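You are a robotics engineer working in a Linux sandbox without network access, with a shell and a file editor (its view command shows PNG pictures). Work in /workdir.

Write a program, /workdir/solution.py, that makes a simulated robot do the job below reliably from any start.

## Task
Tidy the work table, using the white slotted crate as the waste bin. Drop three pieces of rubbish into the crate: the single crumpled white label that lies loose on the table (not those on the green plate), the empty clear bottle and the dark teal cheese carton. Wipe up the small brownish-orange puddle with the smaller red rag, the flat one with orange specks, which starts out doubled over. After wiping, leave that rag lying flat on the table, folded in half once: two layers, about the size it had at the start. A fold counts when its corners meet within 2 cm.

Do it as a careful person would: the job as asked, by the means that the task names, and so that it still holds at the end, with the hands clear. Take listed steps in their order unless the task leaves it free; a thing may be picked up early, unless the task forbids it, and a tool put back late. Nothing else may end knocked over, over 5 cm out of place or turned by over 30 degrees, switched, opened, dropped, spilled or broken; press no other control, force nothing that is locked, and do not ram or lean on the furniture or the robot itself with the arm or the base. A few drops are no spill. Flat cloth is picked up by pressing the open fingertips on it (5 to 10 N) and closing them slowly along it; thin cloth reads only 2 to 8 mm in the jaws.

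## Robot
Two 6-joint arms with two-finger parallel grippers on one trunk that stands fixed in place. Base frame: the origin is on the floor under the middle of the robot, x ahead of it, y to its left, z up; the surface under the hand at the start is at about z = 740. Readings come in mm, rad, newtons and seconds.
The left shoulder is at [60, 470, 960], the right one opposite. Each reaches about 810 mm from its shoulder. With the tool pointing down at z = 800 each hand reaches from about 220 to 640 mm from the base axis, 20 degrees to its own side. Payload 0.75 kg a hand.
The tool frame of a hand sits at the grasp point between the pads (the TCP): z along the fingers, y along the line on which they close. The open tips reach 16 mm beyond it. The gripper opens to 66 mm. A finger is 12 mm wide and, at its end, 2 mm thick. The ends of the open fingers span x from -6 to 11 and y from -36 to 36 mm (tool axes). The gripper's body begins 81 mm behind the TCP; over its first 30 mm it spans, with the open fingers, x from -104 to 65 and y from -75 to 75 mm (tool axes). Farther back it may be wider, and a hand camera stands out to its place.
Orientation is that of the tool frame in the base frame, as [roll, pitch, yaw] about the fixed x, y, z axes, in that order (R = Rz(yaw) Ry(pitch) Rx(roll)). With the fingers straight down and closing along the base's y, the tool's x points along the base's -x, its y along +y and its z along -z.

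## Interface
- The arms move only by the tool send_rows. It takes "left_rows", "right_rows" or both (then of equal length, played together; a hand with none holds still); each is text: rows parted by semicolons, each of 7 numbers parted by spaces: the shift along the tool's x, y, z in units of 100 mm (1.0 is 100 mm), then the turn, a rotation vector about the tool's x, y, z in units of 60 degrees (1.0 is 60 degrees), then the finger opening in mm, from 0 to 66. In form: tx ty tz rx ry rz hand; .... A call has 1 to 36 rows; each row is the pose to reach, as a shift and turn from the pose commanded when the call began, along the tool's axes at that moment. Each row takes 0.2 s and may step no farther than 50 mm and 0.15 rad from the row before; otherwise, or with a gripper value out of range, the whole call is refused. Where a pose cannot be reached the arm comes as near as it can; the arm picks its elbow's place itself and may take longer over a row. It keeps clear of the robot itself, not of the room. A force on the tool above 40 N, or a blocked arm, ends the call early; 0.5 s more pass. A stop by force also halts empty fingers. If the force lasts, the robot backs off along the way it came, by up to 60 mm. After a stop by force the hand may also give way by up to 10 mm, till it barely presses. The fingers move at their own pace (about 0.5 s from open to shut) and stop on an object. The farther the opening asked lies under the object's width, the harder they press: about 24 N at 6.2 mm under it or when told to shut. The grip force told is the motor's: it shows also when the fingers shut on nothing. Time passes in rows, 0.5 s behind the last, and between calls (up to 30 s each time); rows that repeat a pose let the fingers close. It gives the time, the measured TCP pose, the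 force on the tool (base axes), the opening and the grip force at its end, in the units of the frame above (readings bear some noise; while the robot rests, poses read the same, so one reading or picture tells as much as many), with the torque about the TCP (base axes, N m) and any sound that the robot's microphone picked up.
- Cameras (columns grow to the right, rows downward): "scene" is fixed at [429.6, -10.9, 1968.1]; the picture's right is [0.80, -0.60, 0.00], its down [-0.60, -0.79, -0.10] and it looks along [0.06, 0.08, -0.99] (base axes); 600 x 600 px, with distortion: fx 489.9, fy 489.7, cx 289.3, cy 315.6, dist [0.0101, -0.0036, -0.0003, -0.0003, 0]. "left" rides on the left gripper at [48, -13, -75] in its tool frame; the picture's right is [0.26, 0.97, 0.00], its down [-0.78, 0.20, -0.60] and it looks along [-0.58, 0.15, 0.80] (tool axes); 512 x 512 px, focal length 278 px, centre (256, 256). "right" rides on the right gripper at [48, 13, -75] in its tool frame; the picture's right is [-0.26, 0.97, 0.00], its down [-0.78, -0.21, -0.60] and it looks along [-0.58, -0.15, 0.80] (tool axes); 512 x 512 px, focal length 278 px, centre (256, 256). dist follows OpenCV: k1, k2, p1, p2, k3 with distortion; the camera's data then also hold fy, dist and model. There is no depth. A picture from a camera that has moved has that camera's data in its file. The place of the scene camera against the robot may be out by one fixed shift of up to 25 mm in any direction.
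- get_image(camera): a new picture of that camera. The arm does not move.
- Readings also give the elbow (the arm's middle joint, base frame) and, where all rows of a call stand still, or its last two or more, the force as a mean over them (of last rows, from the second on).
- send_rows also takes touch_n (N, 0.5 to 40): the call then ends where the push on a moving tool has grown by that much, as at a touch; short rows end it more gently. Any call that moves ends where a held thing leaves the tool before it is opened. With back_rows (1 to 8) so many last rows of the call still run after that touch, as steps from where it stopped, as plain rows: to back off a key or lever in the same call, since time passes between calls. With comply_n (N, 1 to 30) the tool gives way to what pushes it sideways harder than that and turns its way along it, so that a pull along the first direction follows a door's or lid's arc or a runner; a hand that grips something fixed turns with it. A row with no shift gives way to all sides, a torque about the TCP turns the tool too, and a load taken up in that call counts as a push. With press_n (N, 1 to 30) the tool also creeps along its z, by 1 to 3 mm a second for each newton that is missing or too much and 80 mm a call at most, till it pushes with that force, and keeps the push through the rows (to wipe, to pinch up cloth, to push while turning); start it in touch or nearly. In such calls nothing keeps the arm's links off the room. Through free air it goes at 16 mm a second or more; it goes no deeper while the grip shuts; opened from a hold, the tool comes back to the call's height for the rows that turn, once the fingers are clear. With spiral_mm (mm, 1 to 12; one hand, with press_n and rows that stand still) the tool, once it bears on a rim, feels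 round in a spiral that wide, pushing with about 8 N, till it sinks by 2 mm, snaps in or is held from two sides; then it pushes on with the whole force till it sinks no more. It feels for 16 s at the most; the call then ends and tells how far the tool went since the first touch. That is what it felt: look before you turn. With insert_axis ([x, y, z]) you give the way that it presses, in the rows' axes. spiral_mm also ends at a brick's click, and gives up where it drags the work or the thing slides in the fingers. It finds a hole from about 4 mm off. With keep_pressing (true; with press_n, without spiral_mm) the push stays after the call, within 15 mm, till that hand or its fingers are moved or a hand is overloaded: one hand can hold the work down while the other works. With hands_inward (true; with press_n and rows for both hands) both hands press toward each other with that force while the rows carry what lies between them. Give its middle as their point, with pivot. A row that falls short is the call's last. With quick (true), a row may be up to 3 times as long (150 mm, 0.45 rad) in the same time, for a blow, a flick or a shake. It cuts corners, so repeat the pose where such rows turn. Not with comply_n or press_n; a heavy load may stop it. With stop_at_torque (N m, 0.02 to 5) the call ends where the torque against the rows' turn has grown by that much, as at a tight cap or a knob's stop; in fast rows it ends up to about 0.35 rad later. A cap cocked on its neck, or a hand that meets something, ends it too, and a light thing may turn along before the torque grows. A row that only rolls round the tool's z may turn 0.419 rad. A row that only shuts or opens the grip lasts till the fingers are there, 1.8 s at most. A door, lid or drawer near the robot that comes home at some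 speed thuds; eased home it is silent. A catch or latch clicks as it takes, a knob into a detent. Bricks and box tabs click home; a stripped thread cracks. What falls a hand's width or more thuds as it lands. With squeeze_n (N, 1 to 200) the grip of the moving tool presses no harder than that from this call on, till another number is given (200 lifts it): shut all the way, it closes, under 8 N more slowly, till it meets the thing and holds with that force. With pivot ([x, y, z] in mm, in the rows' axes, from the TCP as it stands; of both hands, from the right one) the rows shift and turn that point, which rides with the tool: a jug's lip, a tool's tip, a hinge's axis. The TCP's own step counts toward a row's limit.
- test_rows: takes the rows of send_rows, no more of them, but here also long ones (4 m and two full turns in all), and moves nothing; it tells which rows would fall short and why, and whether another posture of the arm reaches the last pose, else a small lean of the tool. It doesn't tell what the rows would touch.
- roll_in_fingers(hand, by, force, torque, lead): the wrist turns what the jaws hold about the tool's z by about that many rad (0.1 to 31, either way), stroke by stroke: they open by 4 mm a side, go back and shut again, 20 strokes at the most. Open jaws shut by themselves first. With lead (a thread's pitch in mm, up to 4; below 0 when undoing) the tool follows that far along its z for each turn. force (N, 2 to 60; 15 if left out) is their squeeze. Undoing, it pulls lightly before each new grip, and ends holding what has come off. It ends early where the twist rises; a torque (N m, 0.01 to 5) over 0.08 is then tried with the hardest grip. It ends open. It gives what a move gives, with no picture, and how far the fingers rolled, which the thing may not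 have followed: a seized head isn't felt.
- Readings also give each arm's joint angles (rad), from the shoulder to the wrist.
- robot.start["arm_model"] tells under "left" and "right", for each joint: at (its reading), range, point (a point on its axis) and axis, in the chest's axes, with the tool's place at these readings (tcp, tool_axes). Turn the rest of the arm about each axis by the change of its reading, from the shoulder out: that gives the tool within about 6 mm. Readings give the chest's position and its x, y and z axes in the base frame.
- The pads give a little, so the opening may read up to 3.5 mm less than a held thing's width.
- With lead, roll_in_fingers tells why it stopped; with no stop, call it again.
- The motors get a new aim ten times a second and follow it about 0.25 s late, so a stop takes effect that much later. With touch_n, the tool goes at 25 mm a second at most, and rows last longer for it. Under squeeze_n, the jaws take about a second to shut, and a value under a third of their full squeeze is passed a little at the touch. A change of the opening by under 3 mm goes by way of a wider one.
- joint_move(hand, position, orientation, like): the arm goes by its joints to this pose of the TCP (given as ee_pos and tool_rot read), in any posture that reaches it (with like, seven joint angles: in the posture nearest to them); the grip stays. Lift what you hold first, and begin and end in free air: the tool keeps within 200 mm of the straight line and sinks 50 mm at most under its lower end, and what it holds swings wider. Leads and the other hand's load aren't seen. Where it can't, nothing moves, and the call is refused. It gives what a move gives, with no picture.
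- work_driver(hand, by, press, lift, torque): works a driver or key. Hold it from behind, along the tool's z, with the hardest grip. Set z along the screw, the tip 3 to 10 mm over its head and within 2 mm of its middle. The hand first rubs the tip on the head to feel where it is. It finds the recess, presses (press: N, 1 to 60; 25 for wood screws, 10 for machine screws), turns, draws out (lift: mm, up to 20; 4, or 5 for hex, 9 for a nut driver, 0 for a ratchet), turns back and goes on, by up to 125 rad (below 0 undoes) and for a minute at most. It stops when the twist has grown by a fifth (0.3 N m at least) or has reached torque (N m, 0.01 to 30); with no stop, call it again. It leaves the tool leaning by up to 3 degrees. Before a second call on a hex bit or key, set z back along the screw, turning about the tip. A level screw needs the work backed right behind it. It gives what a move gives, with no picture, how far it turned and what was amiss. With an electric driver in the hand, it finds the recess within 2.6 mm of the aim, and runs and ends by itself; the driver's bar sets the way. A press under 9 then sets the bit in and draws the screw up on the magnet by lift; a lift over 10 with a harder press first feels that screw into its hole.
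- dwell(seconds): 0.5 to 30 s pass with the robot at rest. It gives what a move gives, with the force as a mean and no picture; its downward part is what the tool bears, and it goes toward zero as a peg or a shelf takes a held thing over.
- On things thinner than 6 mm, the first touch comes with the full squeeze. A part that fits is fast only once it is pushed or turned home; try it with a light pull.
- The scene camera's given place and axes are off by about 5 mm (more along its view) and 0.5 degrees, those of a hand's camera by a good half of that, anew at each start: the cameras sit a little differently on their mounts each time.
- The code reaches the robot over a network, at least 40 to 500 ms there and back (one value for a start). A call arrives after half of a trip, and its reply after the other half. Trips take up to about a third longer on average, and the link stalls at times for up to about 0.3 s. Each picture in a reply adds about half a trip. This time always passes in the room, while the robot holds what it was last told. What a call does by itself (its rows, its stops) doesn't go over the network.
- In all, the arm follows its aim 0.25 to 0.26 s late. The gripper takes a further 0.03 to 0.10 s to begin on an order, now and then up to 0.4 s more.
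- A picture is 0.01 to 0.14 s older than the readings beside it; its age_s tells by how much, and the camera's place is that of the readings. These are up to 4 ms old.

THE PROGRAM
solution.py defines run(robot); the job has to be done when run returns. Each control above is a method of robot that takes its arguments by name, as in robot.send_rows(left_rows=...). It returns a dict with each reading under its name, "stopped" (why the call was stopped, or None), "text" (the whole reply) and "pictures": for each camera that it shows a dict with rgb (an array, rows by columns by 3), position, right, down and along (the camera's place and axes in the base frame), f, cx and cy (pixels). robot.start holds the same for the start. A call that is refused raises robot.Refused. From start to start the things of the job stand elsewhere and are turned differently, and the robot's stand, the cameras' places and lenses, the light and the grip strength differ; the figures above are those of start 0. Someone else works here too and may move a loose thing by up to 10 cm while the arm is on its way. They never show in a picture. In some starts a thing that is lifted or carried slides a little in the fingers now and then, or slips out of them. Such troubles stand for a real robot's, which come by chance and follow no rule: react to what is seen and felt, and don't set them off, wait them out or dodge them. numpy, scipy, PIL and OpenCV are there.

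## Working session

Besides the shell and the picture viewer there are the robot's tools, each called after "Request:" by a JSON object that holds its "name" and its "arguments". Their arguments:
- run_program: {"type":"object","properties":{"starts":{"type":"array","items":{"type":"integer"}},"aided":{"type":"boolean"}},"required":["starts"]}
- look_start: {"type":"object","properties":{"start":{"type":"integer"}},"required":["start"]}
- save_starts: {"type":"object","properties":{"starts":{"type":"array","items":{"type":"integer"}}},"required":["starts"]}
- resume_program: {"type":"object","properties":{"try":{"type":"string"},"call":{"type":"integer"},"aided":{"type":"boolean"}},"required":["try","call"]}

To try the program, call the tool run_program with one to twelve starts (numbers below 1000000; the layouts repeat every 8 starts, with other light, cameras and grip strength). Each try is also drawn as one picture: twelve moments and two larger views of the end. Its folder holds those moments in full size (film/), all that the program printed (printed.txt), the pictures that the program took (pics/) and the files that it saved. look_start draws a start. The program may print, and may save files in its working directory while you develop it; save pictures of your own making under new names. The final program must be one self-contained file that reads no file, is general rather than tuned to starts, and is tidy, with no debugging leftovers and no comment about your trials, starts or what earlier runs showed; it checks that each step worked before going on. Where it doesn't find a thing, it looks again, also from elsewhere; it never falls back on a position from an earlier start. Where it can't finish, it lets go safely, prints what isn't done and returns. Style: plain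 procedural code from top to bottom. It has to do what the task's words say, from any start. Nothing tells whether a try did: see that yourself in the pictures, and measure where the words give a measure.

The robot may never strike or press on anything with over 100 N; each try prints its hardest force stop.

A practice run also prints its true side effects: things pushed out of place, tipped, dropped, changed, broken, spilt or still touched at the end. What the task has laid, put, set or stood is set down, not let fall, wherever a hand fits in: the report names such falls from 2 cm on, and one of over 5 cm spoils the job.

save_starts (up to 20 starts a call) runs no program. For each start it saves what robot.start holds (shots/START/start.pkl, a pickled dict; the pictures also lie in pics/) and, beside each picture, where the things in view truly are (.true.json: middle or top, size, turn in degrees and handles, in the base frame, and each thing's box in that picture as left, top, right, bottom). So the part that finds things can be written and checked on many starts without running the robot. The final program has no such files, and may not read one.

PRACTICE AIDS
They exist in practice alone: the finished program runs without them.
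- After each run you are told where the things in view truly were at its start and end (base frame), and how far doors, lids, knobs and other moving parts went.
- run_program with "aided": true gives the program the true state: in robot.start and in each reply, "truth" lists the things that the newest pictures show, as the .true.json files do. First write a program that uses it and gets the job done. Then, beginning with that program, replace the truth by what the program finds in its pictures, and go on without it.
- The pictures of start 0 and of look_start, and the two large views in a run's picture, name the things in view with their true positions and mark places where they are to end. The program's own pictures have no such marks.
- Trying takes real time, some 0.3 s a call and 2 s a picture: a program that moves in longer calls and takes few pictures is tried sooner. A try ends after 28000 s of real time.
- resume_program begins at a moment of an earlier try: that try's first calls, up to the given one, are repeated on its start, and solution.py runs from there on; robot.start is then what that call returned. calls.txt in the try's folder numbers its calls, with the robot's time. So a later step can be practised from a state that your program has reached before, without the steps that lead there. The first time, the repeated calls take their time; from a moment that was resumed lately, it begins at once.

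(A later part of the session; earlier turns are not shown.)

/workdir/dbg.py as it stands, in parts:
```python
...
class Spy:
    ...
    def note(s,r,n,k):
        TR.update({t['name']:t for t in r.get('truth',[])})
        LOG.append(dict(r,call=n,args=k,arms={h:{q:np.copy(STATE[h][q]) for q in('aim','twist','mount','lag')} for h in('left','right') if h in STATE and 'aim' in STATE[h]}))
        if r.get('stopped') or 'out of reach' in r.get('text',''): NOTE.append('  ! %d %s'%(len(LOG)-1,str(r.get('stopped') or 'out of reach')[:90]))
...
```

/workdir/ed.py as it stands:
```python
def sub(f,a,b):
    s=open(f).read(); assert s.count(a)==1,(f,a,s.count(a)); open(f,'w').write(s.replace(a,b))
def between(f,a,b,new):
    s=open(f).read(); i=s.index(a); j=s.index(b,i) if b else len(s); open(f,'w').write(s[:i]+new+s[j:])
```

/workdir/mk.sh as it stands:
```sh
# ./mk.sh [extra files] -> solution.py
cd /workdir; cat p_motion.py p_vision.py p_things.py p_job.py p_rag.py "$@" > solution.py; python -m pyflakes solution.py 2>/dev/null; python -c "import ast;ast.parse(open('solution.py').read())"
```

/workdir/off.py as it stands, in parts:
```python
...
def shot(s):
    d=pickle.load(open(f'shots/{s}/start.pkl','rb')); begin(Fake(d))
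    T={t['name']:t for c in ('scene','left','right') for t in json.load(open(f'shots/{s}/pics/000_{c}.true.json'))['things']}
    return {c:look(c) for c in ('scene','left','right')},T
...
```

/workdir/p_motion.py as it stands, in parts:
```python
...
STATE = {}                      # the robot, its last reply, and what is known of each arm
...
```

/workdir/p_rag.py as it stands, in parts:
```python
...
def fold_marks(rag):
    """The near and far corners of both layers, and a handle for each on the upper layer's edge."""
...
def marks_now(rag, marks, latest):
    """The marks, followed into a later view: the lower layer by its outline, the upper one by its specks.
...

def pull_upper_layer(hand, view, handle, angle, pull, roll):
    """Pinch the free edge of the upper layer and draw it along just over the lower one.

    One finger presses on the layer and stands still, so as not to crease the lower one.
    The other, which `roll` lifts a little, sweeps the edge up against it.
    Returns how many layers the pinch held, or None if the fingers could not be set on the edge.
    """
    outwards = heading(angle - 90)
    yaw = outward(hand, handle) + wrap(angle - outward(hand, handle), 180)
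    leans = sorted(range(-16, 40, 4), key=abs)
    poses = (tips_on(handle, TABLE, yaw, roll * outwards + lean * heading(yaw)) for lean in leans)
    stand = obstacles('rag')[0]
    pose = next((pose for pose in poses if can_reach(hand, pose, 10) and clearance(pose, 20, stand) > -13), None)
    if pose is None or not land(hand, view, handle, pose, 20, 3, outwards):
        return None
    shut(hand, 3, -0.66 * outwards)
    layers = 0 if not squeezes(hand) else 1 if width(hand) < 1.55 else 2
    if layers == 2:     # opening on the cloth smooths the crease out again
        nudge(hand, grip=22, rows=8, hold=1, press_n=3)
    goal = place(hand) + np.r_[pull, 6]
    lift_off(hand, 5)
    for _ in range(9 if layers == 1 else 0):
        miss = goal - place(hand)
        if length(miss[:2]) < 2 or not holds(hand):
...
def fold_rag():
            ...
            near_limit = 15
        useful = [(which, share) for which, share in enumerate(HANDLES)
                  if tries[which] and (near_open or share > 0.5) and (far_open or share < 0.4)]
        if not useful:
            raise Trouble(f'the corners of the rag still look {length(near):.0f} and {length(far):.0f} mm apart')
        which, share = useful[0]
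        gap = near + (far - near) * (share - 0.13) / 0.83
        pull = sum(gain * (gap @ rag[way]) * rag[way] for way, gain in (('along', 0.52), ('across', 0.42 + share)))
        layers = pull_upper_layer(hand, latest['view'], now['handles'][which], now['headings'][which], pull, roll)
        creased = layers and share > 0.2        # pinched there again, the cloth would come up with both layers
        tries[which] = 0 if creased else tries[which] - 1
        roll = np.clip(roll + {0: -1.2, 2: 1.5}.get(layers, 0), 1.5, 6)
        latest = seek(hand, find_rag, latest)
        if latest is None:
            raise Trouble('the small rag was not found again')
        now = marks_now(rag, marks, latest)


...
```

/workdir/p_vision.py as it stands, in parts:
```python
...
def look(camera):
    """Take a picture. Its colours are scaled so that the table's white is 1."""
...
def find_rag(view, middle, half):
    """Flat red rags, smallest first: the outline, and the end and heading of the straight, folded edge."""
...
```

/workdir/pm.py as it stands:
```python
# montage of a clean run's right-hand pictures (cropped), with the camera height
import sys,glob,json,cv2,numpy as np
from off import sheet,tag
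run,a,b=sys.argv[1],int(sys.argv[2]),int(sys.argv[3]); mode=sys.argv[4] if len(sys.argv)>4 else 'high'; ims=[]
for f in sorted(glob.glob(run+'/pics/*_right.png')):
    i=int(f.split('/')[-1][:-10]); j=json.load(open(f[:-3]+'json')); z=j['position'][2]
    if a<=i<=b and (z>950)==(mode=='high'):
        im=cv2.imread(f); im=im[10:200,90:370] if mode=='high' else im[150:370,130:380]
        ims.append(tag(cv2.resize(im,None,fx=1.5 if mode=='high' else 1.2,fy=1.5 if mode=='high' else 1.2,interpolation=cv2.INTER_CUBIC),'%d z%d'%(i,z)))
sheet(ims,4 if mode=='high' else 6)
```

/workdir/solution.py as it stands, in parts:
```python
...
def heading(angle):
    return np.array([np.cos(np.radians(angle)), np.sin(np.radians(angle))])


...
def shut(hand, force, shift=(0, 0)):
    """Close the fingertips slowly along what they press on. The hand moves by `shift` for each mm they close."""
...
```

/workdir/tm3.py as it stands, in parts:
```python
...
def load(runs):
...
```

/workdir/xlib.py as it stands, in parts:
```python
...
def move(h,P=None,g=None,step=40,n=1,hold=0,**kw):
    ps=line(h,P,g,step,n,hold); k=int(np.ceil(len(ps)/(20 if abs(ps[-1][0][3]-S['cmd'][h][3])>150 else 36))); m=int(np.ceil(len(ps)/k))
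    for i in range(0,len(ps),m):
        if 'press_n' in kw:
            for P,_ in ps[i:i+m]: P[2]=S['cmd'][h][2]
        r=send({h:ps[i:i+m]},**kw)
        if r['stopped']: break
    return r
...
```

```bash
cd /workdir; python pm.py runs/065_start308 150 600 high; python - <<'E'
for s in ('065_start308','065_start310'):
    L=[l.split() for l in open(f'runs/{s}/calls.txt')]
    t=[0]+[float(l[1]) for l in L]
    print(s,' '.join(('[%s]'%l[0] if l[3]=='get_image' else '%.1f'%(t[i+1]-t[i])) for i,l in enumerate(L) if 110<i<300))
E
ls runs/065_start308/pics/*_right.png | xargs -n1 basename | cut -c1-3 | tr '\n' ' '; grep -h -E "calibrate\(right|fold_marks|inset|shut\(right|pull_upper|marks_now" runs/056_start196/note.txt runs/056_start204/note.txt runs/050_start188/note.txt runs/040_start164/note.txt| cut -c1-120
```

```text
065_start308 1.4 2.5 0.9 1.4 2.1 11.3 [118] 4.7 2.9 1.2 1.1 3.2 1.1 [125] 2.9 [127] 3.3 1.5 1.4 1.1 1.5 [133] 1.2 1.4 1.1 1.5 1.0 1.5 1.0 1.5 1.8 2.3 0.9 1.4 2.1 12.1 [148] 3.3 2.6 1.3 1.0 1.9 1.6 [155] 2.9 0.9 [158] 5.2 [160] 1.3 [162] 1.3 [164] 5.6 [166] 4.8 [168] 2.2 [170] 1.5 1.6 1.5 1.1 1.4 [176] 1.2 1.4 1.1 1.4 2.3 2.2 [183] 5.4 0.8 1.7 2.0 1.7 [189] 1.7 [191] 1.1 [193] 3.3 1.7 1.4 1.1 1.4 [199] 1.2 1.5 2.3 2.2 [204] 2.9 1.7 1.3 1.0 0.9 2.0 0.9 1.2 2.1 3.1 [215] 6.9 1.7 1.5 1.0 1.5 [221] 1.2 1.4 2.3 2.2 [226] 3.0 0.8 1.4 1.7 2.1 0.8 1.3 2.0 4.0 [236] 6.4 1.6 1.5 [240] 1.2 1.5 2.2 2.3 [245] 1.8 1.0 0.9 0.9 1.4 [251] 1.2 1.5 1.0 1.5 2.2 2.3 [258] 1.7 1.1 0.8 0.9 1.5 [264] 1.3 1.4 2.3 2.2 [269] 3.0 1.6 1.3 1.0 0.9 1.9 0.8 1.3 2.0 3.9 [280] 4.0 1.7 1.4 [284] 1.2 1.5 1.0 1.5 1.1 1.5 1.0 1.5 2.4 2.2 [295] 1.7 1.1 0.8 1.1 1.4
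065_start310 1.2 [113] 5.4 [115] 4.1 [117] 1.0 [119] 2.0 [121] 1.2 1.6 1.4 [125] 1.1 1.4 1.0 1.3 1.0 1.4 1.0 1.3 2.2 2.2 [136] 5.3 0.8 1.6 1.9 1.4 [142] 1.8 [144] 0.9 [146] 3.2 1.6 1.4 [150] 1.1 1.4 2.2 2.2 2.2 [156] 2.8 1.6 1.2 1.0 0.7 0.8 1.8 0.7 1.4 2.0 3.0 [168] 5.8
000 190 192 194 198 200 206 214 221 223 225 231 237 249 255 261 271 276 281 287 295 301 306 318 322 334 340 349 355 362 375 387 399 404 411 416 422 435 448 455 460 472 478 487 492 497 511 11 t15 calibrate(right) -> None [-1.2  0.8 -0. ] [-2.7 -2.   0.8]
42 t62 fold_marks() -> seen [23. 37.] TRUE [ 21.  -9.  13. -30.] = [23. 33.] top 751 open 0.68
55 t80 inset(right) -> 9.5 
56 t82 shut(right 3) -> None at [311.5 -56.  759.9] w 0.9 g 33.5
65 t93 pull_upper_layer(right) -> 1 TRUE [10. -5.  2. -2.] = [11.  5.] top 757 open 0.6
67 t96 marks_now() -> seen [13.  7.] TRUE [10. -5.  2. -2.] = [11.  5.] top 757 open 0.6
9 t12 calibrate(right) -> None [ 0.6 -0.3 -0. ] [-4.6 -1.   4.5]
34 t56 fold_marks() -> seen [22. 33.] TRUE [ 21.  -9.  14. -30.] = [23. 33.] top 751 open 0.69
45 t73 inset(right) -> 9.5 
46 t77 shut(right 3) -> None at [313.2 -61.8 759.6] w 1.0 g 27.7
54 t88 pull_upper_layer(right) -> 1 TRUE [12. -6.  0. -2.] = [13.  5.] top 757 open 0.6
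56 t91 marks_now() -> seen [14.  4.] TRUE [12. -6.  0. -2.] = [13.  5.] top 757 open 0.6
9 t12 calibrate(right) -> None [-1.  -0.2 -0. ] [-6.1  1.4  1.8]
34 t54 fold_marks() -> seen [22. 34.] TRUE [ 21.  -9.  13. -30.] = [23. 33.] top 751 open 0.68
49 t76 inset(right) -> 7.2 
65 t96 inset(right) -> 10.1 
75 t109 inset(right) -> 11.3 
85 t122 inset(right) -> 12.7 
86 t131 shut(right 3) -> None at [315.2 -67.7 759.4] w 1.4 g 0.2
92 t140 pull_upper_layer(right) -> 0 TRUE [ 20.  -5.  17. -30.] = [21. 35.] top 752 open 0.65
94 t143 marks_now() -> seen [21. 33.] TRUE [ 20.  -5.  17. -30.] = [21. 35.] top 752 open 0.65
105 t161 inset(right) -> 8.0 
106 t166 shut(right 3) -> None at [315.2 -78.  759.3] w 1.2 g 21.0
115 t177 pull_upper_layer(right) -> 1 TRUE [ 12.  -6.  14. -16.] = [13. 22.] top 763 open 0.59
117 t180 marks_now() -> seen [15. 19.] TRUE [ 12.  -6.  14. -16.] = [13. 22.] top 763 open 0.59
130 t202 inset(right) -> 9.0 
131 t205 shut(right 3) -> None at [ 397.6 -113.8  759. ] w 1.0 g 21.1
139 t215 pull_upper_layer(right) -> 1 TRUE [14. -3. 12. -9.] = [14. 16.] top 754 open 0.61
141 t219 marks_now() -> seen [15. 13.] TRUE [14. -3. 12. -9.] = [14. 16.] top 754 open 0.61
112 t219 calibrate(right) -> None [-1.1  0.4 -0. ] [-2.2 -3.7  2.9]
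143 t272 fold_marks() -> seen [22. 38.] TRUE [ 21.  -9.  14. -31.] = [23. 34.] top 751 open 0.68
152 t287 inset(right) -> 10.4 
153 t291 shut(right 3) -> None at [313.5 -65.6 759.7] w 1.4 g 17.0
163 t304 pull_upper_layer(right) -> 1 TRUE [ 10. -11.   4.  -6.] = [14.  8.] top 757 open 0.6
165 t308 marks_now() -> seen [16.  9.] TRUE [ 10. -11.   4.  -6.] = [14.  8.] top 757 open 0.6
```

View /workdir/v/a.png

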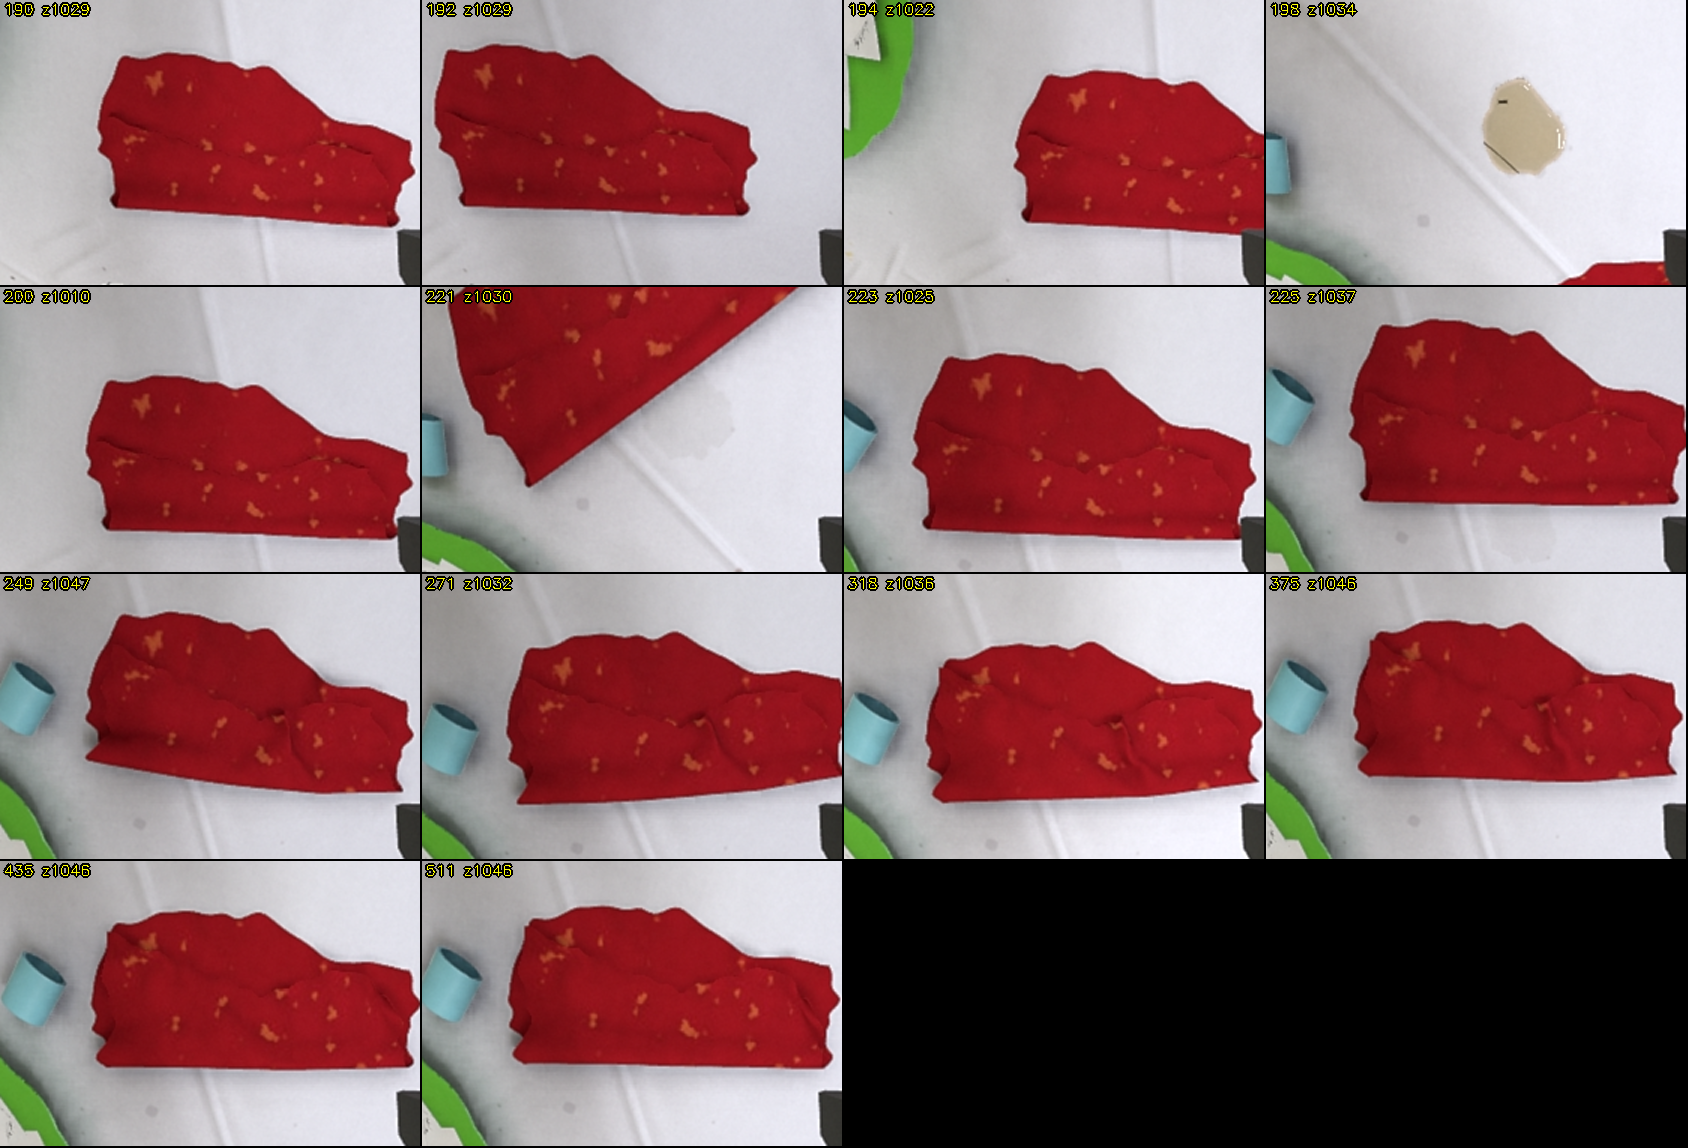

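```bash
cd /workdir && python - <<'E'
import glob,re
for run in sorted(glob.glob('runs/0[45]*')+glob.glob('runs/039*')):
    try: N=open(run+'/note.txt').read().split('\n')
    except: continue
    out=[];x=None
    for l in N:
        m=re.search(r'shut\(right.*at \[ *([\d.]+)',l)
        if m: x=float(m[1])
        m=re.search(r'pull_upper_layer\(right\) -> (\S+)',l)
        if m: out.append('>x%s L%s>'%('%.0f'%x if x else '-',m[1][0])); x=None
        m=re.search(r'(?:fold_marks|marks_now).*seen \[([^\]]*)\] TRUE \[([^\]]*)\] = \[([^\]]*)\] top (\d+)',l)
        if m: out.append('%s(s%s)^%d'%('/'.join(m[3].replace('.','').split()),'/'.join(m[1].replace('.','').split()),int(m[4])-740))
    if len(out)>3: print(run[5:].replace('start',''),' '.join(out))
E
cat > t43.py <<'E'
from off import *
def one(run,ids):
    shot(4); STATE['white'].pop('right'); rag=None
    for i in [0]+ids:
        f=run+'/pics/%03d_right.png'%i; j=json.load(open(f[:-3]+'json'))
        STATE['robot'].now={'pictures':{'right':dict(j,rgb=cv2.imread(f)[...,::-1])}}; v=look('right')
        if not i: continue
        r=dict(find_rag(v,np.array([335.,-65]),230)[0],view=v)
        if rag is None: rag=r; mk=now=fold_marks(r)
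        else: now=marks_now(rag,mk,r)
        g=(now['under']-now['over'])@np.array([rag['along'],rag['across']]).T
        print(run[-3:],i,g.ravel().round(),np.linalg.norm(g,axis=1).round())
one('runs/060_start300',[217,242,267,306,346,399,423,485,542]); one('runs/065_start308',[225,249,271,318,375,435,511])
E
timeout 50 python t43.py
```

```text
039_127 22/34(s21/36)^11 >x321 L1> 15/18(s15/18)^15 >x405 L0> 15/18(s15/18)^14 >x405 L1> 14/14(s13/12)^14
039_132 22/34(s22/38)^11 >x316 L0> 25/35(s22/39)^11 >x318 L0> 21/38(s21/42)^13 >x317 L1> 12/12(s13/13)^25
039_140 23/34(s22/34)^11 >x314 L1> 24/5(s22/2)^14 >x332 L0> 22/5(s21/4)^16 >x331 L0> 22/6(s20/3)^15 >x- LN> 20/6(s19/3)^16 >x276 L1> 13/6(s12/4)^15
039_156 23/33(s23/38)^11 >x302 L1> 17/17(s18/19)^20 >x324 L0> 16/14(s16/16)^27 >x383 L1> 12/6(s13/3)^17
040_165 23/33(s22/37)^11 >x316 L1> 21/36(s21/39)^12 >x335 L1> 20/38(s17/23)^17 >x268 L2> 18/38(s16/26)^15 >x388 L2> 19/36(s17/21)^16 >x389 L2> 19/33(s17/23)^15 >x277 L2> 17/35(s16/22)^16 >x363 L2> 18/31(s17/19)^17 >x366 L2> 18/29(s16/19)^17
040_175 23/33(s21/31)^11 >x317 L1> 22/13(s20/9)^14 >x339 L0> 21/9(s17/6)^18
041_169 23/33(s22/38)^11 >x318 L1> 26/6(s22/6)^16 >x- LN> 23/6(s19/5)^15 >x282 L2> 21/5(s17/7)^16 >x336 L0> 20/5(s15/2)^16
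041_171 22/33(s22/35)^11 >x318 L0> 20/27(s19/27)^12 >x315 L1> 15/11(s15/13)^13
041_172 23/34(s21/34)^11 >x301 L1> 15/22(s15/21)^25 >x386 L1> 15/15(s16/10)^14
048_169 26/6(s22/37)^16 26/6(s22/4)^16 >x- LN> 25/5(s19/8)^16 >x247 L1> 17/5(s12/6)^17
049_175 22/13(s22/38)^14 22/13(s21/14)^14 >x250 L1> 16/5(s13/8)^19
050_188 23/33(s22/34)^11 >x315 L0> 21/35(s21/33)^12 >x315 L1> 13/22(s15/19)^23 >x398 L1> 14/16(s15/13)^14
051_165 27/34(s22/37)^22 21/34(s22/36)^11 >x317 L1> 21/37(s21/29)^16 >x333 L2> 19/41(s20/23)^17 >x334 L2> 19/41(s19/13)^19 >x- LN> 19/41(s18/13)^19 >x- LN> 19/41(s19/13)^19 >x- LN> 19/41(s20/14)^19 >x- LN> 19/41(s19/14)^19 >x284 L2> 18/40(s18/19)^17 >x- LN> 18/40(s18/19)^17 >x- LN> 18/37(s18/13)^16 >x366 L0> 65/156(s10/27)^27
052_165 27/34(s22/37)^22 21/33(s22/38)^11 >x374 L0> 21/31(s21/33)^10 >x368 L0> 21/31(s20/33)^10 >x390 L1> 22/19(s20/18)^14 >x344 L2> 22/19(s21/19)^13
056_194 23/33(s22/36)^11 >x311 L0> 19/31(s19/34)^10 >x311 L1> 11/4(s12/4)^18
056_199 23/34(s22/33)^11 >x316 L0> 21/24(s21/23)^12 >x316 L0> 21/15(s21/15)^13 >x254 L0> 23/15(s20/16)^13 >x310 L1> 17/6(s16/4)^15 >x252 L1> 20/6(s16/2)^15 >x253 L1> 21/6(s16/2)^15 >x- LN> 19/6(s16/3)^15 >x279 L2> 18/6(s14/4)^15
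056_205 22/38(s22/15)^11 >x258 L1> 24/34(s19/10)^10 >x259 L2> 23/32(s19/10)^17 >x262 L2> 23/32(s17/11)^20 >x268 L2> 23/32(s17/12)^22 >x296 L2> 19/32(s18/13)^22
300 217 [-19.  12. -16.  35.] [23. 38.]
300 242 [-15.   5. -15.  25.] [15. 29.]
300 267 [-15.   8. -12.  22.] [17. 25.]
300 306 [-14.   8. -12.  21.] [16. 24.]
300 346 [-16.   9.  -8.  13.] [18. 15.]
300 399 [-12.  10.  -8.  13.] [15. 15.]
300 423 [-11.  11.  -8.  12.] [15. 14.]
300 485 [-12.  11.  -8.  13.] [16. 15.]
300 542 [-11.   9.  -8.  12.] [15. 15.]
308 225 [-19.  12. -17.  36.] [22. 40.]
308 249 [-20.   8.  -8.  17.] [22. 18.]
308 271 [-19.   7. -10.  17.] [20. 19.]
308 318 [-19.   7.  -6.   8.] [20. 10.]
308 375 [-18.   5.  -6.   9.] [18. 11.]
308 435 [-13.   9.  -6.   9.] [16. 11.]
308 511 [-11.  12.  -6.   9.] [16. 11.]
```

```bash
cd /workdir && python - <<'E'
from ed import *
between('p_rag.py','def pull_upper_layer(','    outwards = heading(angle - 90)','''def pull_upper_layer(hand, view, handle, angle, pull, roll, at_corner):
    """Pinch the free edge of the upper layer and draw it along just over the lower one.

    One finger presses on the layer and stands still, so as not to crease the lower one. The other, which
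    `roll` lifts a little, sweeps the edge up against it. A corner would curl back so: there both fingers move.
    Returns how many layers the pinch held, or None if the fingers could not be set on the edge.
    """
''')
sub('p_rag.py',"shut(hand, 3, -0.66 * outwards)","shut(hand, 3, (0 if at_corner else -0.66) * outwards)")
sub('p_rag.py',"""        layers = pull_upper_layer(hand, latest['view'], now['handles'][which], now['headings'][which], pull, roll)
        creased = layers and share > 0.2        # pinched there again, the cloth would come up with both layers
""","""        handle, angle, at_corner = now['handles'][which], now['headings'][which], share < 0.2
        layers = pull_upper_layer(hand, latest['view'], handle, angle, pull, roll, at_corner)
        creased = layers and not at_corner      # pinched there again, the cloth would come up with both layers
""")
E
./mk.sh; awk 'length>120{print FILENAME": "FNR}' solution.py; diff final_v3.py solution.py; python -c "import solution" && cp solution.py final_v4.py
```

```text
1400c1400
< def pull_upper_layer(hand, view, handle, angle, pull, roll):
---
> def pull_upper_layer(hand, view, handle, angle, pull, roll, at_corner):
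1403,1404c1403,1404
<     One finger presses on the layer and stands still, so as not to crease the lower one.
<     The other, which `roll` lifts a little, sweeps the edge up against it.
---
>     One finger presses on the layer and stands still, so as not to crease the lower one. The other, which
>     `roll` lifts a little, sweeps the edge up against it. A corner would curl back so: there both fingers move.
1415c1415
<     shut(hand, 3, -0.66 * outwards)
---
>     shut(hand, 3, (0 if at_corner else -0.66) * outwards)
1455,1456c1455,1457
<         layers = pull_upper_layer(hand, latest['view'], now['handles'][which], now['headings'][which], pull, roll)
<         creased = layers and share > 0.2        # pinched there again, the cloth would come up with both layers
---
>         handle, angle, at_corner = now['handles'][which], now['headings'][which], share < 0.2
>         layers = pull_upper_layer(hand, latest['view'], handle, angle, pull, roll, at_corner)
>         creased = layers and not at_corner      # pinched there again, the cloth would come up with both layers
```

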